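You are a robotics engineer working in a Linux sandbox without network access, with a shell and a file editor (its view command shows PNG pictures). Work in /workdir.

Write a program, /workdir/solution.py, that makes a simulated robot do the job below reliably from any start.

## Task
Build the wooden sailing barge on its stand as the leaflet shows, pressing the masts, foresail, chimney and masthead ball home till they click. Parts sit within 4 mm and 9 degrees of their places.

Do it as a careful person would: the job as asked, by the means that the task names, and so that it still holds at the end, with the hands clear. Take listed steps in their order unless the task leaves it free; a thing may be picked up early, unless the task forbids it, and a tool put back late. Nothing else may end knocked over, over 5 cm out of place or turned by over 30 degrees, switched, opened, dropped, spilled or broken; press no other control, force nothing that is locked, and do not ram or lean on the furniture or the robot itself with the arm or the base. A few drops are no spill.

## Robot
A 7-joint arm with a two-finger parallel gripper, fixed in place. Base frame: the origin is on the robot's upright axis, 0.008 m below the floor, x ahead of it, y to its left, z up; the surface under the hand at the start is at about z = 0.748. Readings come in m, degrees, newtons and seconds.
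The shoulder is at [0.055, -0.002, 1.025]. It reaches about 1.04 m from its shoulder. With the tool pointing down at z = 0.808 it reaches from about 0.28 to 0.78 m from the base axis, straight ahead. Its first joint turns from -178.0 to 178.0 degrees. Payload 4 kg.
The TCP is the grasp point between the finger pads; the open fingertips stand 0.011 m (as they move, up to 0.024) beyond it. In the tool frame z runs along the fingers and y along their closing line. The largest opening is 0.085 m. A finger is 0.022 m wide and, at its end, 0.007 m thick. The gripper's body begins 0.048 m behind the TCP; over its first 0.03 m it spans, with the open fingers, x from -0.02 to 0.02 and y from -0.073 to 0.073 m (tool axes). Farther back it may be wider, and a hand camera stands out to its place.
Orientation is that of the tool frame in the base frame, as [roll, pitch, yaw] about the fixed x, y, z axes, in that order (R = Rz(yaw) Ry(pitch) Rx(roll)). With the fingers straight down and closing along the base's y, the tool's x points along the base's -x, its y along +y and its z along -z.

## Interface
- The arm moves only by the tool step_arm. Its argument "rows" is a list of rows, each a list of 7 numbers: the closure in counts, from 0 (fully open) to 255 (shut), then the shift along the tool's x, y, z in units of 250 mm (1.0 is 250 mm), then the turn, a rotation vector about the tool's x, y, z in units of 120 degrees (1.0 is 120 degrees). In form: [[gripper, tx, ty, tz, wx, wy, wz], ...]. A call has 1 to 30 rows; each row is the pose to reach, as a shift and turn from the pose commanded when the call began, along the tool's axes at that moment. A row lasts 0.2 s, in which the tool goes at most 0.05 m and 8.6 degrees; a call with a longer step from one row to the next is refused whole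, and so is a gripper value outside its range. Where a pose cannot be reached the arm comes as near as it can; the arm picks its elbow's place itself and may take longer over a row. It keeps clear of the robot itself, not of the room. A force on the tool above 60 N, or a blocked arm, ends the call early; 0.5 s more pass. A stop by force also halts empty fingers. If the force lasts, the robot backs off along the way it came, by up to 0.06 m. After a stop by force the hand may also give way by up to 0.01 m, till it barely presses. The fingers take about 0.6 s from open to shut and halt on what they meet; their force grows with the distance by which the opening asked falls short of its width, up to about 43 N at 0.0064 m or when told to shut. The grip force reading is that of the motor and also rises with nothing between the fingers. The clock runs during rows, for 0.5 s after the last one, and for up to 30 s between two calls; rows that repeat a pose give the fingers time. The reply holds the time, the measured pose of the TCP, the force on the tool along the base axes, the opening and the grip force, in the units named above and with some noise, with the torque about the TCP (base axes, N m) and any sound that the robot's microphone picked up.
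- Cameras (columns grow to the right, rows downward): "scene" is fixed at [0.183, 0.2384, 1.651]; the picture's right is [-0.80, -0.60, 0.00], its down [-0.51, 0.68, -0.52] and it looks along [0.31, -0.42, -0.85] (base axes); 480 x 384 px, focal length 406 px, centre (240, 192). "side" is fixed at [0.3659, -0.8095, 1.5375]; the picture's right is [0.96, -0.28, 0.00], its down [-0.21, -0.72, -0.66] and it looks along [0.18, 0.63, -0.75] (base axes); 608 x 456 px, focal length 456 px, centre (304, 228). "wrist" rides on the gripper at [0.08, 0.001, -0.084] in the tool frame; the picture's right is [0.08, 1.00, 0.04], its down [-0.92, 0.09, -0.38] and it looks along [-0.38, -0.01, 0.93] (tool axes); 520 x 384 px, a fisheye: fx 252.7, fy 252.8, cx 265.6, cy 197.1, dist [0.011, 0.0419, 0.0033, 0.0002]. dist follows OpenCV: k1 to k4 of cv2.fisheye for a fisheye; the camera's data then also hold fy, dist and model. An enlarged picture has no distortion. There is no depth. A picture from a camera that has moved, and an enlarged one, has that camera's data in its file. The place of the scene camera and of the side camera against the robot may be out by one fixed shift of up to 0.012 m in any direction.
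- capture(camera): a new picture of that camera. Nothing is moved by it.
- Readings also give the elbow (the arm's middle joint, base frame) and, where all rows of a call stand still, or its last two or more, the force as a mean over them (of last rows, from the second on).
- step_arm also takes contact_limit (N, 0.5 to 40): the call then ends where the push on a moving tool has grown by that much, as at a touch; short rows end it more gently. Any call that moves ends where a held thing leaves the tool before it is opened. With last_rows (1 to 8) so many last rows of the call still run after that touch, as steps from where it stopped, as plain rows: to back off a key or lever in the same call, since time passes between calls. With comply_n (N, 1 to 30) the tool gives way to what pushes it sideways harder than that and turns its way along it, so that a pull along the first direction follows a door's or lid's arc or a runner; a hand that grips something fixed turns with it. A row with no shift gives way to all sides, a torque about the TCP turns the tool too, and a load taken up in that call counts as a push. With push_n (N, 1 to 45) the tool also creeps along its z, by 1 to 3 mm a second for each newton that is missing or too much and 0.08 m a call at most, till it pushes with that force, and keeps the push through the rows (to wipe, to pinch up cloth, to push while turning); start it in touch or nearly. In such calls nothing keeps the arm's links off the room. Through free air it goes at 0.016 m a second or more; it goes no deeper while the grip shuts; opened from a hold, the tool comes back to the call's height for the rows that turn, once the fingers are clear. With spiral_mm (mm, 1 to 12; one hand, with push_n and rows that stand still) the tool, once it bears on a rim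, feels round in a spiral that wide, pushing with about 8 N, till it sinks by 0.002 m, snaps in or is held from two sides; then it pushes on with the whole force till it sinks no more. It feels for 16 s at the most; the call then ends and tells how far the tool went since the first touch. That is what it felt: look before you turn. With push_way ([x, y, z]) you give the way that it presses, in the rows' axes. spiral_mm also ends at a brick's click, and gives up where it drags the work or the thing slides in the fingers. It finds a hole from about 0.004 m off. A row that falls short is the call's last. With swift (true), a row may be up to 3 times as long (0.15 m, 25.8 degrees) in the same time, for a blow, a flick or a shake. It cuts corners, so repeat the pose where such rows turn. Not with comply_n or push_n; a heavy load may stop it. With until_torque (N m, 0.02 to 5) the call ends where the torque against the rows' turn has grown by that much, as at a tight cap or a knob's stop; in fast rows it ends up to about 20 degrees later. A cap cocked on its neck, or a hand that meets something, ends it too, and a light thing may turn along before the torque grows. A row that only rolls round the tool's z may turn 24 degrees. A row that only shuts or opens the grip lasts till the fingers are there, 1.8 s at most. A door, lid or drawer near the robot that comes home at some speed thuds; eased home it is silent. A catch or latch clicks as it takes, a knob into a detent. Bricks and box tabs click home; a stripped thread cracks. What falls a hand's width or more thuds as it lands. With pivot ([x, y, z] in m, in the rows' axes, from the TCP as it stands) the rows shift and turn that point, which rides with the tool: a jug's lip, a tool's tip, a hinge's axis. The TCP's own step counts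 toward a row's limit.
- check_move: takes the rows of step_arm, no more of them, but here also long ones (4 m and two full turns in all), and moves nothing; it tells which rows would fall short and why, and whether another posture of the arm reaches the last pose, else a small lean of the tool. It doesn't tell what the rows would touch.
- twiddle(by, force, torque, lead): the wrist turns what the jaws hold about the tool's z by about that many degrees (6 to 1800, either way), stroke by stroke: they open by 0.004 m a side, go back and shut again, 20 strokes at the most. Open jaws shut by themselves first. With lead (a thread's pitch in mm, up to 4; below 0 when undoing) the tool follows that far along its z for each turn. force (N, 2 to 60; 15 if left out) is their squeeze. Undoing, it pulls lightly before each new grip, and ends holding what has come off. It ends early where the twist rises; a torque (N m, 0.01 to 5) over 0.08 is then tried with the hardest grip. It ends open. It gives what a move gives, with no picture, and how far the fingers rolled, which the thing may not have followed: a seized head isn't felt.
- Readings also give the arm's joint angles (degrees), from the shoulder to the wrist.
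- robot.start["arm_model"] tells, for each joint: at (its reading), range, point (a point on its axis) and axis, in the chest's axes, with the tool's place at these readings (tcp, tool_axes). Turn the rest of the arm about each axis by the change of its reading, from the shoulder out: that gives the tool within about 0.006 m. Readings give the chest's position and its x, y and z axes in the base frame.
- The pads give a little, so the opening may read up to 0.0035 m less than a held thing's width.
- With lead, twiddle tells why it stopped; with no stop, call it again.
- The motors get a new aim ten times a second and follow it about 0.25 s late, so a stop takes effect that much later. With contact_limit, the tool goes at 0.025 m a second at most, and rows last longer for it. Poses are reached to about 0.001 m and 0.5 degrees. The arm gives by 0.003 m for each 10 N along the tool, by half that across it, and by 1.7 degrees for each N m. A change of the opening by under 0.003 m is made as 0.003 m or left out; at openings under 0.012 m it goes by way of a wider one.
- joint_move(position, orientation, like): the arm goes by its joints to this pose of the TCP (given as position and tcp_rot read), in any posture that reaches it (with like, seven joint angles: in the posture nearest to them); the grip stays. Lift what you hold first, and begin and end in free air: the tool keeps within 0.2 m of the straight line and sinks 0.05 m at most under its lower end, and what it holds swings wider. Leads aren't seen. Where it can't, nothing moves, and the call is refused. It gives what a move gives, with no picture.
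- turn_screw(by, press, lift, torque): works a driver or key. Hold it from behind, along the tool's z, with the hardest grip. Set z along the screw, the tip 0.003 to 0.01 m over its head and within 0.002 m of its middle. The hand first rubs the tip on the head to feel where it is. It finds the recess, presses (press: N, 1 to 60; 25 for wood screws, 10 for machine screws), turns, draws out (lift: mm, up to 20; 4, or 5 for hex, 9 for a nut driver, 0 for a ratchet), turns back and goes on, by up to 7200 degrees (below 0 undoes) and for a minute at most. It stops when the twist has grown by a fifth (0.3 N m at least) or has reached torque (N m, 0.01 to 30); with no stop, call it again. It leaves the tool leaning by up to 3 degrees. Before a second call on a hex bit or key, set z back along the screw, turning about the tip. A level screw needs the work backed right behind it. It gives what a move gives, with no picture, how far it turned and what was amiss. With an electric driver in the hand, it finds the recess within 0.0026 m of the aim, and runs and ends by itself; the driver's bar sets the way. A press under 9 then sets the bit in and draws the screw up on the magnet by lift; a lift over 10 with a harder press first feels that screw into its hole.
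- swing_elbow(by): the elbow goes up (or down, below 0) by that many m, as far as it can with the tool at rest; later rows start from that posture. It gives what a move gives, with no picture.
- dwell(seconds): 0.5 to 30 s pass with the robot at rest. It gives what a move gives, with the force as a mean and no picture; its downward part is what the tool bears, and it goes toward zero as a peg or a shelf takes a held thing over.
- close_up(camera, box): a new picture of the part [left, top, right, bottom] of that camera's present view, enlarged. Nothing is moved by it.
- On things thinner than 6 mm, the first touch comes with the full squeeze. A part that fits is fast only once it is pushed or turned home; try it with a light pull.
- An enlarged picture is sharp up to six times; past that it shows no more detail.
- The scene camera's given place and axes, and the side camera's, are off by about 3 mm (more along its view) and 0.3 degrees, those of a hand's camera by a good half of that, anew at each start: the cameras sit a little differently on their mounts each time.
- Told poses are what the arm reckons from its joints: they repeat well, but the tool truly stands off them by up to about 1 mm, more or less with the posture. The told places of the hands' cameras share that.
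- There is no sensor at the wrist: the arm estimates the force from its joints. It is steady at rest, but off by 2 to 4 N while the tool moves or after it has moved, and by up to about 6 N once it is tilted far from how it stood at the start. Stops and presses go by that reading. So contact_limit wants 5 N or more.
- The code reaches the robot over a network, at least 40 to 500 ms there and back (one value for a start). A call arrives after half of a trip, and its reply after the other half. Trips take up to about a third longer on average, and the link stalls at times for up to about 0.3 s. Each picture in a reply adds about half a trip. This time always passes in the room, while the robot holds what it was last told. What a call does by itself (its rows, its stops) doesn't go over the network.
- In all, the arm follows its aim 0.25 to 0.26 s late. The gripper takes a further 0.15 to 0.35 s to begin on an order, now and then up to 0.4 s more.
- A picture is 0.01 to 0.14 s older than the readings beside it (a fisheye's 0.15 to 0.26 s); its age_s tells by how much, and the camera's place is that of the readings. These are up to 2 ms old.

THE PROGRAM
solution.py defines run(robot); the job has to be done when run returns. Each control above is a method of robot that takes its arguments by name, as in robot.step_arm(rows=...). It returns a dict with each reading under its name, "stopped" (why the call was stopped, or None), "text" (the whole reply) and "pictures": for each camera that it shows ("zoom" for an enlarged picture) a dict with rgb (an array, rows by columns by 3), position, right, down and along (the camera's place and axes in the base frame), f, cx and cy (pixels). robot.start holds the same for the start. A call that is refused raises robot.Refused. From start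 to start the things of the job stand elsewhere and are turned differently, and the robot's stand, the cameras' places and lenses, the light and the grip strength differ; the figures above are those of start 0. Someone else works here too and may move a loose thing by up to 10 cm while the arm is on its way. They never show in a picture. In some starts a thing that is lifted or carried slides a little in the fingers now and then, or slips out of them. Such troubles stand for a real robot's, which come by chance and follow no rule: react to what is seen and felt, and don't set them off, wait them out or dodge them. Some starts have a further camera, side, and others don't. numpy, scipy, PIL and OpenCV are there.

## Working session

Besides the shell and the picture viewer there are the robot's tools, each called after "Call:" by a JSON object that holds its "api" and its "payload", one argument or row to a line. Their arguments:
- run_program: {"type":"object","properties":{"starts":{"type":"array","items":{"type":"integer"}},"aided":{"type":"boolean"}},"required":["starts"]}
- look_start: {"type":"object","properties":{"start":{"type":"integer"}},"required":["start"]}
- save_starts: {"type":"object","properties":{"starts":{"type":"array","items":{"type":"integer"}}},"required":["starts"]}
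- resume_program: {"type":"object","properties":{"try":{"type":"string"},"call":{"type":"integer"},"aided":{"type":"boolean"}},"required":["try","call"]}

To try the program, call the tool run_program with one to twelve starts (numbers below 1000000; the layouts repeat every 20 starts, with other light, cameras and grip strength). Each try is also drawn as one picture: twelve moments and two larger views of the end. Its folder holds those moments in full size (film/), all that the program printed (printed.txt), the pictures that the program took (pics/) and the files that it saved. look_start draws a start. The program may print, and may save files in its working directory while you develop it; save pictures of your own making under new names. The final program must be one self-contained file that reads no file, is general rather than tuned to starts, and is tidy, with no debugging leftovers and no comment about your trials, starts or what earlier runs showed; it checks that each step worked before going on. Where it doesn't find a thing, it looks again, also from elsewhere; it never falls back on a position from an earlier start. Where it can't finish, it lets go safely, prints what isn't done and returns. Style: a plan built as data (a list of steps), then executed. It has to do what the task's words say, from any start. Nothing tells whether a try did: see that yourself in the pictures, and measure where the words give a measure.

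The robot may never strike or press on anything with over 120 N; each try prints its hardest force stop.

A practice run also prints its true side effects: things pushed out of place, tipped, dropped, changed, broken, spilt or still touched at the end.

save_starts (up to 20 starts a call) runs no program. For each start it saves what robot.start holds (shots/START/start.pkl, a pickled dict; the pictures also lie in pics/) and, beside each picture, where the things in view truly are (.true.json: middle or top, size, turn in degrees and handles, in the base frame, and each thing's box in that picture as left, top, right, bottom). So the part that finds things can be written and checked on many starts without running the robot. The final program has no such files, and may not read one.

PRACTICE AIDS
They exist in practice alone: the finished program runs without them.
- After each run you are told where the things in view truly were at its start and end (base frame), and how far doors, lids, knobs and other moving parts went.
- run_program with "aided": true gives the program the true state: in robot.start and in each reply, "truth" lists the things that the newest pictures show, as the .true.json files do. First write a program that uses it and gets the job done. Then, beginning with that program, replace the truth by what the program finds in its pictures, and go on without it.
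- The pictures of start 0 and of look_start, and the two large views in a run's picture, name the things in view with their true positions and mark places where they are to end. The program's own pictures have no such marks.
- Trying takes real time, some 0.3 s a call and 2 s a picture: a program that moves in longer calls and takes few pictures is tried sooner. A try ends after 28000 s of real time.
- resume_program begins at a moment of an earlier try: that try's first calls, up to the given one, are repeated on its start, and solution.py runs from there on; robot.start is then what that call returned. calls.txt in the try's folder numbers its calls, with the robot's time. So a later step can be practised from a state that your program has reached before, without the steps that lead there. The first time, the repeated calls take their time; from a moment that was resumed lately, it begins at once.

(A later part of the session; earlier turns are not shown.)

```bash
cd /workdir && ls && wc -l src/* && cat build.sh && cat src/a_geometry.py src/b_kit.py
```

```text
__pycache__
build.sh
dev
pics
runs
shots
solution.py
src
start0
stats0.py
   237 src/a_geometry.py
   150 src/b_kit.py
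   201 src/c_vision.py
   184 src/d_arm.py
   177 src/e_bench.py
   221 src/f_spot.py
   270 src/g_grasp.py
   153 src/h_hand.py
    69 src/i_survey.py
   539 src/j_build.py
  2201 total
#!/bin/bash
# ./build.sh dev  -> with recorder;  ./build.sh -> final
cd /workdir
if [ "$1" = dev ]; then cat src/*.py $2 dev/rec.py > solution.py; else cat src/*.py | grep -v '# DEV$' > solution.py; fi
python3 -m py_compile solution.py && wc -l solution.py
"""Builds the wooden sailing barge on its stand, in the order of the leaflet.

Every piece has a small edge model that is fitted to the hand camera's pictures.
Lengths are in millimetres and angles in degrees; poses are 4 x 4 matrices in the base frame.
"""
import contextlib
import copy
import functools
import itertools
from collections import Counter, namedtuple

import cv2
import numpy as np
from scipy.spatial import ConvexHull, cKDTree
from scipy.spatial.transform import Rotation

# ---------------------------------------------------------------- poses

X, Y, Z = np.eye(3)


def unit(v):
    v = np.asarray(v, float)
    return v / np.maximum(np.linalg.norm(v, axis=-1, keepdims=True), 1e-9)


def turn(axis, degrees):
    return cv2.Rodrigues(unit(axis) * np.radians(degrees))[0]


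def turn_vector(rotation):
    return Rotation.from_matrix(rotation).as_rotvec(degrees=True)


def angle(a, b):
    return np.degrees(np.arccos(np.clip(unit(a) @ unit(b), -1, 1)))


def turn_onto(a, b):
    axis = np.cross(a, b)
    if np.linalg.norm(axis) < 1e-9:
        axis = np.cross(a, X if abs(unit(a)[0]) < 0.9 else Y)
    return turn(axis, angle(a, b))


def pose(position=(0, 0, 0), rotation=np.eye(3)):
    T = np.zeros(np.shape(rotation)[:-2] + (4, 4))
    T[..., :3, :3], T[..., :3, 3], T[..., 3, 3] = rotation, position, 1
    return T


def inverse(T):
    return pose(-T[:3, :3].T @ T[:3, 3], T[:3, :3].T)


def apply(T, points):
    return np.asarray(points, float) @ T[:3, :3].T + T[:3, 3]


def shifted(T, shift):
    return pose(T[:3, 3] + shift, T[:3, :3])


def turned_about(T, point, rotation):
    return pose(point + rotation @ (T[:3, 3] - point), rotation @ T[:3, :3])


def apart(A, B):
    """The distance and the angle between two poses."""
    return np.linalg.norm(A[:3, 3] - B[:3, 3]), np.linalg.norm(turn_vector(A[:3, :3].T @ B[:3, :3]))


def between(A, B, share):
    first, last = Rotation.from_matrix(A[:3, :3]), Rotation.from_matrix(B[:3, :3])
    return pose(A[:3, 3] + share * (B[:3, 3] - A[:3, 3]), (first * (first.inv() * last) ** share).as_matrix())


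# ---------------------------------------------------------------- shapes

Piece = namedtuple("Piece", "rings colour kind")


def oblong(x0, x1, y0, y1):
    return np.array([(x0, y0), (x1, y0), (x1, y1), (x0, y1)], float)


def square(side, x=0.0, y=0.0):
    return oblong(-side / 2, side / 2, -side / 2, side / 2) + (x, y)


def circle(diameter, x=0.0, y=0.0, sides=20):
    a = np.arange(sides) * 2 * np.pi / sides
    return np.c_[np.cos(a), np.sin(a)] * diameter / 2 + (x, y)


def at_height(outline, z):
    return np.c_[outline, np.full(len(outline), float(z))]


def stack(colour, *levels, kind="solid"):
    """A convex solid through outlines at rising heights."""
    return Piece(np.array([at_height(outline, z) for outline, z in levels]), colour, kind)


def prism(colour, outline, z0, z1):
    return stack(colour, (outline, z0), (outline, z1))


def turned(colour, *profile):
    """A solid of revolution through pairs of diameter and height."""
    return stack(colour, *[(circle(diameter), z) for diameter, z in profile])


def plate(colour, outline, y0, y1):
    """An upright plate with a convex outline in x and z."""
    return Piece(np.array([[(x, y, z) for x, z in outline] for y in (y0, y1)], float), colour, "solid")


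def peg(shape, width, tip, x, y, z0, z1, taper):
    return stack("wood", (shape(width, x, y), z0), (shape(width, x, y), z1 - taper), (shape(tip, x, y), z1))


def mouth(outline, z):
    """The rim of a hole in a level face."""
    return Piece(at_height(outline, z)[None], None, "mark")


def porthole(diameter, x, y, z):
    return Piece(at_height(circle(diameter, x, z), y)[None][..., [0, 2, 1]], None, "mark")


def piece_faces(piece):
    """Outward normals of a piece's side faces (band, side, 3) and of its two ends."""
    rings = piece.rings
    ahead = np.roll(rings, -1, axis=1)
    sides = unit(np.cross(ahead[1:] - rings[:-1], rings[1:] - ahead[:-1]))
    end = unit(np.cross(rings[0], ahead[0]).sum(0))
    if piece.kind == "solid" and end @ (rings[-1].mean(0) - rings[0].mean(0)) < 0:
        sides, end = -sides, -end
    return sides, end


def piece_edges(piece):
    """Rows of start, end and the normals of the two faces that meet in an edge."""
    rings = piece.rings
    ahead = np.roll(rings, -1, axis=1)
    sides, end = piece_faces(piece)
    cap = np.broadcast_to(end, rings[:1].shape)
    if piece.kind == "mark":
        return np.stack([rings, ahead, cap, -cap], 2).reshape(-1, 4, 3)
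    bands = np.concatenate([-cap, sides, cap] if piece.kind == "solid" else [sides[-1:], sides, sides[-1:]])
    around = np.stack([rings, ahead, bands[:-1], bands[1:]], 2)
    along = np.stack([rings[:-1], rings[1:], sides, np.roll(sides, 1, axis=1)], 2)
    return np.concatenate([around, along]).reshape(-1, 4, 3)


def piece_skin(piece, spacing):
    """Points spread over a piece's surface, with their normals."""
    rings = piece.rings
    ahead = np.roll(rings, -1, axis=1)
    sides, end = piece_faces(piece)
    corners = [np.stack([rings[:-1], ahead[:-1], ahead[1:]], 2), np.stack([rings[:-1], ahead[1:], rings[1:]], 2)]
    normals = [sides, sides]
    for k, sign in ((0, -1), (-1, 1)) if piece.kind == "solid" else ():
        corners.append(np.stack([rings[k], ahead[k], np.broadcast_to(rings[k].mean(0), rings[k].shape)], 1)[None])
        normals.append(np.broadcast_to(sign * end, rings[:1].shape))
    corners, normals = np.concatenate(corners).reshape(-1, 3, 3), np.concatenate(normals).reshape(-1, 3)
    legs = corners[:, 1:] - corners[:, :1]
    area = np.cumsum(np.linalg.norm(np.cross(legs[:, 0], legs[:, 1]), axis=1) / 2)
    count = np.arange(int(area[-1] / spacing ** 2) + 1)
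    face = np.searchsorted(area, (count + 0.5) / len(count) * area[-1])
    share = (0.5 + count[:, None] * (0.7548777, 0.5698403)) % 1
    share = np.where(share.sum(1, keepdims=True) > 1, 1 - share, share)
    return corners[face, 0] + np.einsum("nk,nkj->nj", share, legs[face]), normals[face]


def thinned(points, cell):
    """The first of the points in each cell of a grid."""
    return points[np.unique(np.floor(points / cell) @ (1, 1e3, 1e6), return_index=True)[1]]


class Shape:
    """A rigid thing made of pieces: its edges for fitting and its skin for colours and collisions."""

    def __init__(self, pieces, scale=1.0, spacing=1.0):
        self.pieces = [p._replace(rings=p.rings * scale) for p in pieces]
        self.edges = np.concatenate([piece_edges(p) for p in self.pieces])
        start, end, first, second = self.edges.transpose(1, 0, 2)
        count = np.maximum(1, np.round(np.linalg.norm(end - start, axis=1) / spacing)).astype(int)
        self.edge_of = np.repeat(np.arange(len(count)), count)
        self.share = np.concatenate([(np.arange(n) + 0.5) / n for n in count])[:, None]
        self.dots = start[self.edge_of] + self.share * (end - start)[self.edge_of]
        self.tangents = unit(end - start)[self.edge_of]
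        self.lengths = (np.linalg.norm(end - start, axis=1) / count)[self.edge_of]
        self.sharp = (first * second).sum(1) < np.cos(np.radians(35))
        bodies = [p for p in self.pieces if p.kind != "mark"]
        self.solids = [p.rings.reshape(-1, 3) for p in bodies]
        self.walls = [np.unique(ConvexHull(p.rings.reshape(-1, 3)).equations.round(4), axis=0)
                      for p in bodies if p.kind == "solid"]
        self.corners = np.concatenate(self.solids)
        self.middle = (self.corners.min(0) + self.corners.max(0)) / 2
        self.radius = np.linalg.norm(self.corners - self.middle, axis=1).max()
        skins = [piece_skin(p, 2.0 * spacing) for p in bodies]
        skin, normals = (np.concatenate(a) for a in zip(*skins))
        colours = np.concatenate([[p.colour] * len(s[0]) for p, s in zip(bodies, skins)])
        outside = ~self.contains(skin + 0.3 * normals)
        self.skin, self.normals, self.colours = skin[outside], normals[outside], colours[outside]
        self.cloud = thinned(np.concatenate([self.corners, self.dots[self.sharp[self.edge_of]], self.skin]), 3.5)
        self.boxes = np.array([np.c_[solid.min(0), solid.max(0)] for solid in self.solids])

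    def contains(self, points, margin=0.0):
        inside = np.zeros(len(points), bool)
        for walls in self.walls:
            inside |= (points @ walls[:, :3].T + walls[:, 3]).max(1) < margin
        return inside

    def hides(self, points, eye, margin=-0.15):
        """Which of the points this shape hides from the eye; all in the shape's own frame."""
        hidden = np.zeros(len(points), bool)
        for walls in self.walls:
            here = walls[:, :3] @ points.T + walls[:, 3:] - margin
            rate = (walls[:, :3] @ eye + walls[:, 3] - margin)[:, None] - here + 1e-9
            crossing = -here / rate
            hidden |= np.where(rate < 0, crossing, 0).max(0, initial=0) < np.where(rate > 0, crossing, 1).min(0)
        return hidden

    def visible_dots(self, eye, most=400):
        """Indices of edge dots that show from the eye, evenly spread along the edges."""
        sight = unit(eye - self.edges[:, 0])
        first, second = (self.edges[:, 2] * sight).sum(1), (self.edges[:, 3] * sight).sum(1)
        outline = (first > 0) != (second > 0)
        index = np.flatnonzero((outline | (self.sharp & (np.minimum(first, second) > 0.08)))[self.edge_of])
        run = np.cumsum(self.lengths[index])
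        index = index[np.unique(np.searchsorted(run, (np.arange(most) + 0.5) / most * run[-1]))]
        return index[~self.hides(self.dots[index], eye)]


# ---------------------------------------------------------------- the kit and the plan
# The hull's frame has its origin on the deck, x towards the bow and y to port. A seated part has the
# same axes, with its origin at the foot of its hole or post. The kit's true size is measured on the hull.

WATER, TABLE, STAND = -49.6, -58.3, 118.0
BOARD, RIM = (-342.5, 326.0, -199.8, 123.6), 10.4
HOLDERS = {"main mast": (303, 76.7, 21.7), "foresail": (303, -9.5, 19.7), "small mast": (-243, 76.7, 19.7)}
ROUND = 24

Grip = namedtuple("Grip", "axis box cost", defaults=[0.0])
Design = namedtuple("Design", "pieces turns lead grips drops", defaults=[(0,)])
Step = namedtuple("Step", "part host place clicks")


def hull_pieces():
    side = [(-166, 34.5), (-132.45, 44.1), (-94.2, 47.95), (78.25, 47.95), (111.75, 42.2), (137.6, 30.65),
            (157, 16.1), (169, 3)]
    deck = np.array([(x, -y) for x, y in side] + side[::-1])
    pieces = [stack("wood", (deck * (0.9, 0.8), -30), (deck, 0))]
    for x, y in ((-155.4, 0), (11.16, 38.3), (11.16, -38.3)):
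        pieces.append(peg(square, 6.78, 3.27, x, y, 0, 19.2, 2.83))
    for (x, height), y in itertools.product(((-88.36, 19.24), (118.38, 17.3)), (-15.3, 15.3)):
        pieces.append(peg(circle, 5.63, 2.47, x, y, 0, height, 3.7))
    for x, outer, inner in ((-122.83, 16, 10.85), (45.63, 17.9, 12.77), (143.28, 16, 10.85)):
        pieces += [prism("green", square(outer, x), 0, 17.3), mouth(square(inner, x), 17.3)]
    for x0, x1 in ((-58.15, 24.96), (67.21, 96.75)):
        foot, top = oblong(x0, x1, -16.66, 16.66), oblong(x0 + 1.9, x1 - 1.9, -14.75, 14.75)
        pieces.append(stack("wood", (foot, 0), (foot, 3.65), (top, 6.9)))
    return pieces


def board_pieces():
    """The board first, then the hull's stand, the masts' holders and the bare posts."""
    pieces = [prism("wood", oblong(*BOARD), TABLE, WATER), prism("wood", oblong(-STAND, STAND, -46, 46), WATER, -40)]
    pieces += [prism("wood", square(side, x, y), WATER, WATER + 23) for x, y, side in HOLDERS.values()]
    pieces.append(prism("wood", square(7.7, -243), WATER, WATER + 30))
    for x, y, offset in ((-264.5, -96, 4), (-242, -158, 0), (293.5, -158, 0)):
        pieces += [prism("wood", square(16, x, y), WATER, WATER + 34),
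                   peg(square, 6.75, 3.3, x + offset, y, WATER + 34, WATER + 52, 2.8)]
    return pieces + [mouth(oblong(*np.add(BOARD, (RIM, -RIM, RIM, -RIM))), WATER)]


def leeboard(side):
    blade = [(8.53, 14.58), (-8.94, 14.58), (-63.02, -2.51), (-66.65, -13.62), (-57.52, -26.41), (8.53, 1.91)]
    inner, joint, outer = side * np.array([-8.55, 10.45, 16.15])
    return Design([prism("wood", oblong(-8.53, 8.53, *sorted((inner, joint))), 0, 14.87), mouth(square(7.56), 14.87),
                   mouth(square(9.2), 0), plate("wood", blade, joint, outer)], 1, 19.2,
                  [Grip(Y, (-8.5, 8.5, inner, outer, 0, 14.8)), Grip(X, (-8.53, 8.53, inner, joint, 0, 14.8), 0.2),
                   Grip(turn(Y, -20.4) @ Z, (-40, -8, joint, outer, -2.9, 18.0), 0.5)])


def mast_grips(side, z0, z1, axes=(X, Y)):
    return [Grip(axis, (-side / 2, side / 2, -side / 2, side / 2, z0, z1)) for axis in axes]


def corner_grips(z):
    """A thin mast that has fallen over can be pinched with the fingertips' corners."""
    return [Grip(X, (-3.85, 3.85, *span, z - 3, z + 3), 3.0) for span in ((0.3, 3.85), (-3.85, -0.3))]


# turns: in how many turns about z a part looks alike. lead: how far it slides to its seat.
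# drops: how far short of its seat it may be let go.
# A grip closes along its axis on two faces of its box, which is turned with a slanting axis.
KIT = {
    "port leeboard": leeboard(1),
    "starboard leeboard": leeboard(-1),
    "rudder": Design(
        [prism("white", oblong(-11.86, 8.56, -8.56, 8.56), 0, 14.9), mouth(square(7.5), 14.9), mouth(square(9.2), 0),
         plate("white", [(-12, -28.47), (-12, 14.54), (-19.08, 14.54), (-41.93, -13.89), (-41.93, -28.47)], -3.73, 3.73)],
        1, 19.2, [Grip(Y, (-11.8, 8.5, -8.56, 8.56, 0, 14.9)), Grip(X, (-41.93, -12, -3.7, 3.7, -28.4, -13.9), 0.5),
                  Grip(Z, (-11.8, 8.5, -8.5, 8.5, 0, 14.9))]),
    "windlass": Design(
        [prism("blue", oblong(-8.52, 8.52, *span), 0, 18.82) for span in ((8.75, 21.9), (-21.9, -8.75))]
        + [plate("blue", circle(13.37, 0, 10.85), -8.75, 8.75)]
        + [mouth(circle(width, 0, y), z) for y in (-15.3, 15.3) for width, z in ((8.6, 0), (7.07, 18.82))],
        2, 17.3, [Grip(Y, (-8.5, 8.5, -21.9, 21.9, 0, 18.8)), Grip(X, (-8.52, 8.52, 8.8, 21.9, 0, 18.8), 0.3)]),
    "short hatch cover": Design(
        [prism("green", oblong(-18.9, 18.9, -20.78, 20.78), 0, 15.05), mouth(oblong(-15.5, 15.5, -17.4, 17.4), 0),
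         peg(circle, 12.26, 5.57, 0, 0, 15.05, 27.87, 7.25)],
        2, 6.9, [Grip(axis, (-18.9, 18.9, -20.78, 20.78, 0, 15)) for axis in (X, Y)]),
    "long hatch cover": Design(
        [prism("green", oblong(-45.62, 45.62, -20.76, 20.76), 0, 15), mouth(oblong(-42.2, 42.2, -17.4, 17.4), 0)]
        + [peg(circle, 5.67, 2.5, 22.6 * k, 0, 15, 28.7, 3.45) for k in (-1.5, -0.5, 0.5, 1.5)],
        2, 6.9, [Grip(Y, (x - 15, x + 15, -20.76, 20.76, 0, 15)) for x in (0, 25)] + [Grip(Z, (-12, 12, 13, 20.7, 0, 15), 0.5)]),
    "deck cabin": Design(
        [prism("white", oblong(-19.07, 19.07, -24.84, 24.84), 0, 20.42), peg(circle, 5.64, 2.54, 0, 0, 20.42, 31.24, 3.64)]
        + [mouth(circle(width, 0, y), z) for y in (-15.33, 15.33) for width, z in ((8.5, 0), (6.94, 20.42))]
        + [porthole(8.2, x, y, 10.8) for x in (-9.58, 9.58) for y in (-24.84, 24.84)],
        2, 19.2, [Grip(axis, (-19.07, 19.07, -24.84, 24.84, 0, 20.4)) for axis in (X, Y)]),
    "barrel": Design(
        [turned("wood", (15.83, 0), (18.64, 4.6), (19.13, 11.5), (18.64, 18.4), (15.83, 23.02)),
         turned("black", (17.8, 2.9), (18.73, 4.78)), turned("black", (18.73, 18.24), (17.8, 20.12)),
         mouth(circle(8.4), 0), mouth(circle(6.8), 23.02)],
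        ROUND, 13.7, [Grip(Y, (-2, 2, -9.55, 9.55, 5, 18)), Grip(Z, (-7, 7, -6, 6, 0, 23.02), 0.5)], (0, 5.5)),
    "lifebuoy": Design(
        [Piece(np.array([at_height(circle(24.44 + 10.6 * np.cos(a), sides=24), 5.3 + 5.3 * np.sin(a))
                         for a in np.linspace(0, 2 * np.pi, 17)]), "striped", "ring")],
        ROUND, 12.8, [Grip(Y, (-2, 2, -17.5, 17.5, 2, 8.6))]),
    "chimney": Design(
        [prism("black", circle(13.47), 0, 22.16), prism("black", circle(16.35), 22.16, 26.04),
         mouth(circle(8.1), 0), mouth(circle(6.54), 26.04)],
        ROUND, 10.8, [Grip(Y, (-2, 2, -8.17, 8.17, 14, 26)), Grip(Z, (-7, 7, -6, 6, 0, 26.04), 0.5)]),
    "foresail": Design(
        [prism("wood", square(7.67), 0, 44),
         plate("white", [(-3.8, 33.45), (-3.8, 43.3), (-81.35, 121.6), (-74.5, 35.3)], -1.82, 1.82)],
        1, 17.3, mast_grips(7.67, 24, 44, [Y]) + mast_grips(7.67, 15, 33, [X]) + corner_grips(24)
        + [Grip(Y, (-42, -24, -1.82, 1.82, 44, 62), 1.5), Grip(Y, (-77, -59, -1.82, 1.82, 78, 96), 1.8)]),
    "main mast": Design(
        [prism("wood", square(9.6), 0, 124.6), prism("wood", square(15.24), 124.6, 127.5),
         prism("wood", square(7.72), 127.5, 160.9), peg(circle, 5.75, 2.6, 0, 0, 160.9, 172, 3.66),
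         plate("rust", [(-4.8, 44.9), (-4.8, 121), (-84.3, 128.6), (-107.2, 42.9)], -1.84, 1.84)],
        1, 17.3, mast_grips(7.72, 130, 160) + mast_grips(9.6, 85, 115, [Y]) + mast_grips(9.6, 26, 44, [X])),
    "small mast": Design(
        [prism("wood", square(7.71), 0, 100),
         plate("rust", [(-3.85, 37.9), (-3.85, 87.3), (-44.1, 102.6), (-57.5, 35.9)], -1.84, 1.84)],
        1, 17.3, mast_grips(7.71, 72, 100, [Y]) + mast_grips(7.71, 88, 100, [X]) + mast_grips(7.71, 19, 37, [X])
        + corner_grips(28) + corner_grips(97)),
    "topsail": Design(
        [prism("wood", square(15.13), 0, 33), mouth(square(8.52), 33), mouth(square(10.1), 0),
         plate("ochre", [(-7.56, 33), (-81.8, 6.44), (-7.56, 1.08)], -1.82, 1.82)],
        1, 44.5, mast_grips(15.13, 8, 33, [Y]) + [Grip(X, (-7.56, 7.56, *span, 16, 24), 1.5) for span in ((4.5, 7.5), (-7.5, -4.5))]
        + [Grip(Z, (-7.5, 7.5, -7.5, 7.5, 0, 33)), Grip(Y, (-40, -22, -1.82, 1.82, 6, 22), 2.5),
           Grip(Y, (-58, -40, -1.82, 1.82, 5, 16), 3.0)]),
    "masthead ball": Design(
        [turned("red", (13, 0), (18.2, 3.9), (18.8, 8.6), (16.6, 13.35), (13.9, 15.8), (9.9, 17.7), (4.9, 18.8)),
         mouth(circle(8), 0)],
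        ROUND, 8.0, [Grip(Y, (-2, 2, -9.4, 9.4, 2, 12))]),
}

PLAN = [
    Step("port leeboard", "hull", (11.16, 38.3, 0), False),
    Step("starboard leeboard", "hull", (11.16, -38.3, 0), False),
    Step("rudder", "hull", (-155.4, 0, 0), False),
    Step("windlass", "hull", (118.38, 0, 0), False),
    Step("short hatch cover", "hull", (81.98, 0, 0), False),
    Step("long hatch cover", "hull", (-16.6, 0, 0), False),
    Step("deck cabin", "hull", (-88.36, 0, 0), False),
    Step("barrel", "long hatch cover", (-33.9, 0, 15), False),
    Step("barrel", "long hatch cover", (-11.3, 0, 15), False),
    Step("barrel", "long hatch cover", (11.3, 0, 15), False),
    Step("barrel", "long hatch cover", (33.9, 0, 15), False),
    Step("lifebuoy", "short hatch cover", (0, 0, 15.05), False),
    Step("chimney", "deck cabin", (0, 0, 20.42), True),
    Step("foresail", "hull", (143.28, 0, 0), True),
    Step("main mast", "hull", (45.63, 0, 0), True),
    Step("small mast", "hull", (-122.83, 0, 0), True),
    Step("topsail", "main mast", (0, 0, 127.5), False),
    Step("masthead ball", "main mast", (0, 0, 164), True),
]
```

```bash
cd /workdir && cat src/d_arm.py src/e_bench.py
```

```text
# ---------------------------------------------------------------- the arm and the hand

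UPPER_ARM, FOREARM, WRIST_TO_TCP = 420.8, 314.3, 309.5
FULL_OPENING = 85.2
SLACK, COCKING_COST = 8.0, 4.0
DOWNWARD = turn(X, 180)


class Trouble(Exception):
    """A step did not work out as intended."""


class Cramped(Trouble):
    """No grasp has room."""


class Lost(Trouble):
    """A step cannot be done however often it is tried."""


def ramp(value, start, end):
    """Nothing up to start, rising to one at end, and infinite beyond."""
    share = (value - start) / (end - start)
    return np.where(share > 1, np.inf, np.maximum(share, 0) ** 2)


def fingertip(opening):
    """How far the fingertips stand beyond the TCP."""
    return np.sqrt(57.5 ** 2 - (opening / 2 - 5.7) ** 2) - 32.8


def finger_boxes(opening):
    half, tip = opening / 2, fingertip(opening)
    boxes = np.array([(-11, 11, half, half + 7.5, tip - 38, tip), (-8, 8, half, half + 14, tip - 45, tip - 4),
                      (-20, 20, min(half + 2, 8), half + 32, -60, tip - 38)]).reshape(-1, 3, 2)
    return np.concatenate([boxes, np.sort(boxes * [[1], [-1], [1]])])


def box_corners(boxes):
    return np.stack([boxes[:, range(3), ends] for ends in itertools.product((0, 1), repeat=3)], 1)


class Arm:
    """Moves the tool, and knows which poses suit the arm and how much room the hand takes."""

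    def __init__(self, robot):
        self.robot = robot
        self.clicked, self.cocked = False, False
        self.note(robot.start)
        self.aim, self.rests = self.tool, 1
        self.closure = 0.0
        self.shoulder = (np.array(robot.start["chest position"]) + robot.start["arm_model"]["point"][0] * (X + Y)) * 1000
        x, y, z = apply(inverse(self.tool), np.array(robot.start["pictures"]["wrist"]["position"]) * 1000)
        self.body = np.array([(-22, 22, -75, 75, -95, -46), (-41, 41, -48, 48, -145, -62), (-52, 52, -52, 52, -350, -138),
                              (35, 96, -50, 50, -176, -128), (-63, -35, -18, 18, -125, -75),
                              (35, x + 26, y - 21, y + 21, -128, z + 13)]).reshape(-1, 3, 2)

    def note(self, reply):
        self.tool = pose(np.array(reply["position"]) * 1000,
                         Rotation.from_euler("xyz", reply["tcp_rot"], degrees=True).as_matrix())
        self.opening, self.force = reply["opening"] * 1000, np.array(reply["force"])
        self.joints, self.elbow = np.array(reply["joint angles"]), np.array(reply["elbow"]) * 1000
        self.stopped, heard = bool(reply.get("stopped")), str(reply.get("heard"))
        self.clicked = "snap" in heard or "click" in heard or (self.clicked and "pop" not in heard)

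    def boxes(self, opening):
        return np.concatenate([finger_boxes(opening), self.body])

    def joints_for(self, tools, cocked):
        """The joint angles for one or more tool poses, with the elbow up and the wrist drooping or cocked back."""
        def twist(a, b, axis):
            return np.arctan2((np.cross(a, b) * axis).sum(-1), (a * b).sum(-1))

        ahead = tools[..., :3, 2]
        x, y, z = np.moveaxis(tools[..., :3, 3] - WRIST_TO_TCP * ahead - self.shoulder, -1, 0)
        bearing, out = np.arctan2(y, x), np.hypot(x, y)
        bend = np.arccos(np.clip((out ** 2 + z ** 2 - UPPER_ARM ** 2 - FOREARM ** 2) / (2 * UPPER_ARM * FOREARM), -1, 1))
        stoop = np.arctan2(out, z) - np.arctan2(FOREARM * np.sin(bend), UPPER_ARM + FOREARM * np.cos(bend))
        outward = np.stack([np.cos(bearing), np.sin(bearing), 0 * x], -1)
        forearm = np.sin(stoop + bend)[..., None] * outward + np.cos(stoop + bend)[..., None] * Z
        hinge = unit(np.cross(forearm, ahead)) * (-1 if cocked else 1)
        return np.degrees(np.stack([bearing, stoop, 0 * x, bend, twist(np.cross(Z, outward), hinge, -forearm),
                                    twist(forearm, ahead, hinge), twist(hinge, -tools[..., :3, 1], -ahead)], -1))

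    def strain(self, tools, slack=0.0, cocked=False):
        """Zero for easy poses, growing towards the arm's limits, and infinite beyond; slack widens the limits."""
        _, stoop, _, bend, *wrist = np.moveaxis(self.joints_for(tools, cocked), -1, 0)
        swivel, flex, roll = np.abs(wrist)
        ranges = [(bend, 50, 20), (bend, 118, 133 + 3 * cocked), (stoop + bend, 170, 190 + 8 * cocked), (swivel, 90, 135),
                  (flex, 32, 14), (flex, 96, 110), (roll, 115, 155)]
        return 1.5 * sum(ramp(value, easy, limit + slack * np.sign(limit - easy)) for value, easy, limit in ranges)

    def polar(self, tool):
        """Bearing, radius and height of a pose, the tool's lean and its spin, all as seen from the shoulder."""
        x, y, _ = tool[:3, 3] - self.shoulder
        bearing = np.degrees(np.arctan2(y, x))
        rotation = turn(Z, -bearing) @ tool[:3, :3]
        lean = turn_onto(-Z, rotation[:, 2])
        front = lean.T @ rotation[:, 0]
        spin = np.degrees(np.arctan2(front[1], front[0]))
        spin += 360 * np.round((self.joints_for(tool, self.cocked)[6] - spin) / 360)
        return np.r_[bearing, np.hypot(x, y), tool[2, 3], turn_vector(lean)[:2], spin]

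    def from_polar(self, values):
        bearing, radius, height, roll, pitch, spin = np.atleast_2d(values).T
        swing = Rotation.from_rotvec(bearing[:, None] * Z, degrees=True)
        lean = Rotation.from_rotvec(np.c_[roll, pitch, 0 * roll], degrees=True)
        return pose(swing.apply(np.c_[radius, 0 * radius, height]) + self.shoulder * (X + Y),
                    (swing * lean * Rotation.from_rotvec(spin[:, None] * Z, degrees=True)).as_matrix() @ DOWNWARD)

    def follow(self, poses, **options):
        """Takes the tool through the poses, one a row, and lets it settle; tells whether it got to the last."""
        poses = list(poses) + [poses[-1]] * 2
        for rows in np.array_split(poses, (len(poses) - 1) // 30 + 1):
            steps = inverse(self.aim) @ rows
            reply = self.robot.step_arm(rows=[np.r_[self.closure, T[:3, 3] / 250, turn_vector(T[:3, :3]) / 120].tolist()
                                              for T in steps], **options)
            self.note(reply)
            self.aim = self.aim @ steps[-1]
            shift, swing = apart(self.aim, self.tool)
            if reply["stopped"] or shift > 6 or swing > 3 or "push_n" in options:
                self.aim, self.rests = self.tool, 0
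                return False
            self.rests += 1
            self.aim = between(self.aim, self.tool, max(1 / self.rests, 0.25 if shift < 1.3 else 1))
        return True

    def move(self, goal, stride=25.0, **options):
        shift, swing = apart(self.aim, goal)
        count = int(max(shift / stride, swing / 7.5)) + 1
        return self.follow([between(self.aim, goal, (k + 1) / count) for k in range(count)], **options)

    def touch_down(self, goal, near):
        """Goes gently towards a pose, a little more firmly after each touch; tells whether it came that near."""
        for limit in (6, 9, 12):
            self.move(goal, 3.0, contact_limit=limit)
            if apart(self.tool, goal)[0] < near:
                return True
        return False

    def press(self, forces, floor, foot=None, **options):
        """Pushes straight down with one force after another, till it clicks, sinks to a floor or tips; eases off.

        Under load the arm bends aside, which jams a peg: so the tool is steered back and stirred a little,
        or rocked about the peg's foot where that is given.
        """
        way, origin, unloaded, steered = (-self.aim[2, :3]).tolist(), self.tool[:3, 3], self.force, np.zeros(3)
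        if foot is None:
            sways = [pose(shift) for shift in at_height(circle(2.0, sides=10), 0)]
        else:
            roll = min(2.0, 180 / (self.tool - foot)[2, 3])
            sways = [foot @ turned_about(inverse(foot), 8 * Z, turn(X, roll * np.sin(phase)) @ turn(Z, 4 * np.sin(2 * phase)))
                     for phase in np.arange(20) * np.pi / 10]
        for count, force in enumerate(forces):
            tipping = np.linalg.norm(steered) > 11 or (foot is None and np.linalg.norm((self.force - unloaded)[:2]) > 7)
            if self.clicked or self.tool[2, 3] < floor or tipping or (count and self.stopped):
                break
            back = (origin - self.tool[:3, 3]).clip(-3, 3) * (X + Y)
            rows = np.array([pose(), pose(), *(sways if count else []), pose()]) @ shifted(self.aim, back)
            self.follow(rows, push_n=force, push_way=way, **options)
            origin, steered = origin if count else self.tool[:3, 3], steered + back
        self.follow([shifted(self.aim, -share * steered) for share in (0.3, 0.5, 0.6, 0.6, 0.6, 0.6)], push_n=4, push_way=way)
        aside = (self.force - unloaded) * (X + Y)
        if np.linalg.norm(aside) > 4:
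            self.follow([shifted(self.aim, 0.5 * aside)], push_n=4, push_way=way)

    def raise_elbow(self):
        if abs(self.joints[2]) > 30:
            self.note(self.robot.swing_elbow(by=0.3))
            self.aim, self.rests = self.tool, 1

    def jump(self, goal, cocked=False):
        """Goes by the joints, ending with the elbow up."""
        self.note(self.robot.joint_move(position=(goal[:3, 3] / 1000).tolist(), like=self.joints_for(goal, cocked).tolist(),
                                        orientation=Rotation.from_matrix(goal[:3, :3]).as_euler("xyz", degrees=True).tolist()))
        self.aim, self.rests, self.cocked = self.tool, 1, cocked

    def set_fingers(self, opening):
        closure = float(np.clip((FULL_OPENING - opening) / FULL_OPENING * 255, 0, 255))
        if closure != self.closure:
            self.closure = closure
            self.follow([self.aim])


# ---------------------------------------------------------------- what stands on the table

class Thing:
    def __init__(self, name, shape, T, score=0.0):
        self.name, self.shape, self.pose, self.score = name, shape, T, score
        self.seated = False

    def middle(self):
        return apply(self.pose, self.shape.middle)

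    def cloud(self):
        return apply(self.pose, self.shape.cloud)


def gap(frame, boxes, points, limit=15.0):
    """The least distance from boxes, given in a frame, to a cloud of points; negative where they cut in."""
    local = apply(inverse(frame), points)
    local = local[((local > boxes[..., 0].min(0) - limit) & (local < boxes[..., 1].max(0) + limit)).all(1)]
    beyond = np.maximum(boxes[:, None, :, 0] - local, local - boxes[:, None, :, 1])
    worst = beyond.max(2)
    near = worst < limit
    return (np.linalg.norm(np.maximum(beyond[near], 0), axis=1) + np.minimum(worst[near], 0)).min(initial=limit)


class Bench:
    """The hull with its board, and the parts whose places are known."""

    def __init__(self, T, scale):
        self.scale = scale
        self.hull = Thing("hull", Shape(hull_pieces(), scale), T)
        self.board = Thing("board", Shape(board_pieces(), scale, 3.0), T)
        self.shapes = {name: Shape(design.pieces, scale) for name, design in KIT.items()}
        self.parts = []
        self.holders = {name: T @ pose(np.multiply((x, y, WATER), scale)) for name, (x, y, _) in HOLDERS.items()}
        self.last_loss = self.at((0, -130, WATER))
        self.table, self.water = self.at((0, 0, TABLE))[2], self.at((0, 0, WATER))[2]
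        self.leaflet = self.at([(x, 140 + 0.3 * h, TABLE + h) for x in range(-230, 265, 12) for h in range(0, 305, 12)])

    def at(self, points):
        return apply(self.board.pose, np.multiply(points, self.scale))

    def local(self, points):
        return apply(inverse(self.board.pose), points) / self.scale

    def off_board(self, points):
        """How far points lie outside the board's outline; negative inside."""
        x, y, _ = np.moveaxis(self.local(points), -1, 0)
        return np.max([BOARD[0] - x, x - BOARD[1], BOARD[2] - y, y - BOARD[3]], 0)

    def in_bounds(self, points):
        """Whether points are over the board or the table close round it, on this side of the leaflet."""
        return (self.off_board(points) < 210) & (self.local(points)[..., 1] < 135)

    def height(self, points):
        """How high points are above the board or the table under them."""
        return points[..., 2] - np.where(self.off_board(points) < 0, self.water, self.table)

    def things(self, *without):
        return [thing for thing in [self.hull, self.board] + self.parts if thing not in without]

    def blockers(self, *without):
        return [(thing.shape, thing.pose) for thing in self.things(*without)]

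    def obstacles(self, *without):
        fixtures = [self.leaflet, apply(self.board.pose, self.board.shape.dots)]
        return np.concatenate(fixtures + [thing.cloud() for thing in self.things(self.board, *without)])

    def room(self, frame, boxes, points):
        return min(gap(frame, boxes, points), self.height(apply(frame, box_corners(boxes))).min())

    def expect_masts(self):
        """Till they have been seen, the masts are taken to stand in the board's holders."""
        self.parts += [Thing(name, self.shapes[name], T) for name, T in self.holders.items()]

    def loose(self, name):
        return [part for part in self.parts if part.name == name and not part.seated]

    def missing(self):
        return list((Counter(step.part for step in PLAN) - Counter(part.name for part in self.parts)).elements())

    def forget(self, part):
        self.parts.remove(part)
        self.last_loss = np.r_[part.middle()[:2], self.water]

    def boat(self):
        return [self.hull] + [part for part in self.parts if part.seated]

    def host(self, step):
        return next((thing for thing in self.boat() if thing.name == step.host), None)

    def seat(self, step):
        """Where a step's part belongs: on its host, or where that host is going to be."""
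        host = self.host(step)
        base = host.pose if host else self.seat(next(earlier for earlier in PLAN if earlier.part == step.host))
        return base @ pose(np.multiply(step.place, self.scale))

    def foreseen(self, step):
        """The bench as it will be when a step's turn has come."""
        later = copy.copy(self)
        built = [Thing(earlier.part, self.shapes[earlier.part], self.seat(earlier)) for earlier in PLAN[:PLAN.index(step)]]
        later.parts = built + [part for part in self.parts if all(part.name != other.name for other in built)]
        return later


def is_water(rgb):
    hue, saturation, _ = np.moveaxis(cv2.cvtColor(np.float32(rgb) / 255, cv2.COLOR_RGB2HSV), -1, 0)
    return (hue > 150) & (hue < 220) & (saturation > 0.15)


def find_board(view, level):
    """The rough pose of the hull, from the printed water round it, and how well that water shows."""
    cell, count = 6.0, 75
    xs, ys = np.arange(-200, 1500, cell), np.arange(-1100, 1100, cell)
    ground = np.stack([*np.meshgrid(xs, ys), np.full((len(ys), len(xs)), level)], -1)
    pixels = view.project(ground)
    seen = np.float32(view.shows(pixels) * np.where(view.pick(is_water(view.smooth), pixels), 1, -0.5))
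    patch = np.stack(np.meshgrid(*[np.arange(-count, count + 1) * cell] * 2), -1)
    best = (0.0, None)
    for yaw in range(0, 360, 2):
        x, y = np.moveaxis(patch @ turn(Z, yaw)[:2, :2], -1, 0)
        outside = np.max([BOARD[0] - x, x - BOARD[1], BOARD[2] - y, y - BOARD[3]], 0) + 10
        pattern = np.float32(np.select([(abs(x) < 150) & (abs(y) < 50), outside < 0, outside < 40], [-1, 1, -1]))
        _, score, _, (column, row) = cv2.minMaxLoc(cv2.matchTemplate(seen, pattern / abs(pattern).sum(), cv2.TM_CCORR))
        if score > best[0]:
            best = score, pose(ground[row + count, column + count] - WATER * Z, turn(Z, yaw))
    return best


def level_shifts(reach, stride):
    steps = np.arange(-reach, reach + 0.1, stride)
    return np.array(list(itertools.product(steps, steps, [0])))


def place_level(shape, T, view, rises=(0,), blockers=()):
    """Tries a large, level thing near a rough pose; returns how well its edges fit the picture, and where."""
    chart, shifts = EdgeChart(view, 3.0 * view.zoom_at(T[:3, 3])), level_shifts(45, 3)
    trials = [best_shift([chart], shape, pose(T[:3, 3] + rise * Z, turn(Z, yaw) @ T[:3, :3]), shifts, 250)
              for yaw in range(-6, 7) for rise in rises]
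    prior = trust((50, 50, 0.03 + np.ptp(rises)), (0.03, 0.03, 10))
    fits = [fit_pose(shape, T, [view], prior, (6, 3, 1.5), most=800, blockers=blockers)
            for _, T in foremost(trials, 4)]
    return max(((edge_support(shape, T, [view], blockers), T) for T in fits), key=lambda fit: fit[0])


def measure_hull(views, T, scale, mount):
    """Fits the hull's pose, the kit's size and the hand camera's true seat to pictures from several sides."""
    camera = apply(inverse(views[0].tool), views[0].told[:3, 3])
    spread = np.r_[[50] * 3, np.radians([0.03, 0.03, 10]), 0.04, [2.0] * 3, np.radians([0.2] * 3), [0.4] * 3 * len(views)]
    slips = np.zeros((len(views), 3))
    for reaches in ((8, 4, 2, 1), (3, 1.5, 0.8)):
        shape = Shape(hull_pieces(), scale)
        alone = [fit_pose(shape, T, [view], trust(10, 0.5), reaches, most=1500) for view in views]
        matches = [match_edges(shape, fit, view, 0.6, 2000) if edge_support(shape, fit, [view]) > 0.45 else None
                   for fit, view in zip(alone, views)]
        size = scale
        for _ in range(3):
            known = np.r_[[0] * 6, scale - 1, apply(mount, camera) - camera, np.radians(turn_vector(mount[:3, :3])), slips.ravel()]
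            matrix, pull = np.diag(spread ** -2.0), known / spread ** 2
            for k, (view, match) in enumerate(zip(views, matches)):
                if match is not None:
                    points, error, slope = edge_errors(shape, pose(T[:3, 3] + slips[k], T[:3, :3] * scale / size), view, match)
                    weight = edge_weights(match, match.miss, 1.5) * min(0.3, 100 / len(error))
                    lever, axes = points - T[:3, 3], view.tool[:3, :3]
                    rows = np.c_[slope, np.cross(lever, slope), (lever * slope).sum(1), -slope @ axes,
                                 -np.cross(points - view.eye, slope) @ axes, np.kron(np.eye(len(views))[k], slope)]
                    matrix += rows.T * weight @ rows
                    pull += rows.T @ (weight * error)
            step = -np.linalg.solve(matrix, pull)
            T = pose(T[:3, 3] + step[:3], cv2.Rodrigues(step[3:6])[0] @ T[:3, :3])
            scale *= 1 + step[6]
            mount = shifted(turned_about(mount, apply(mount, camera), cv2.Rodrigues(step[10:13])[0]), step[7:10])
            slips += step[13:].reshape(-1, 3)
            for view in views:
                view.remount(mount)
    return T, scale, mount
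```

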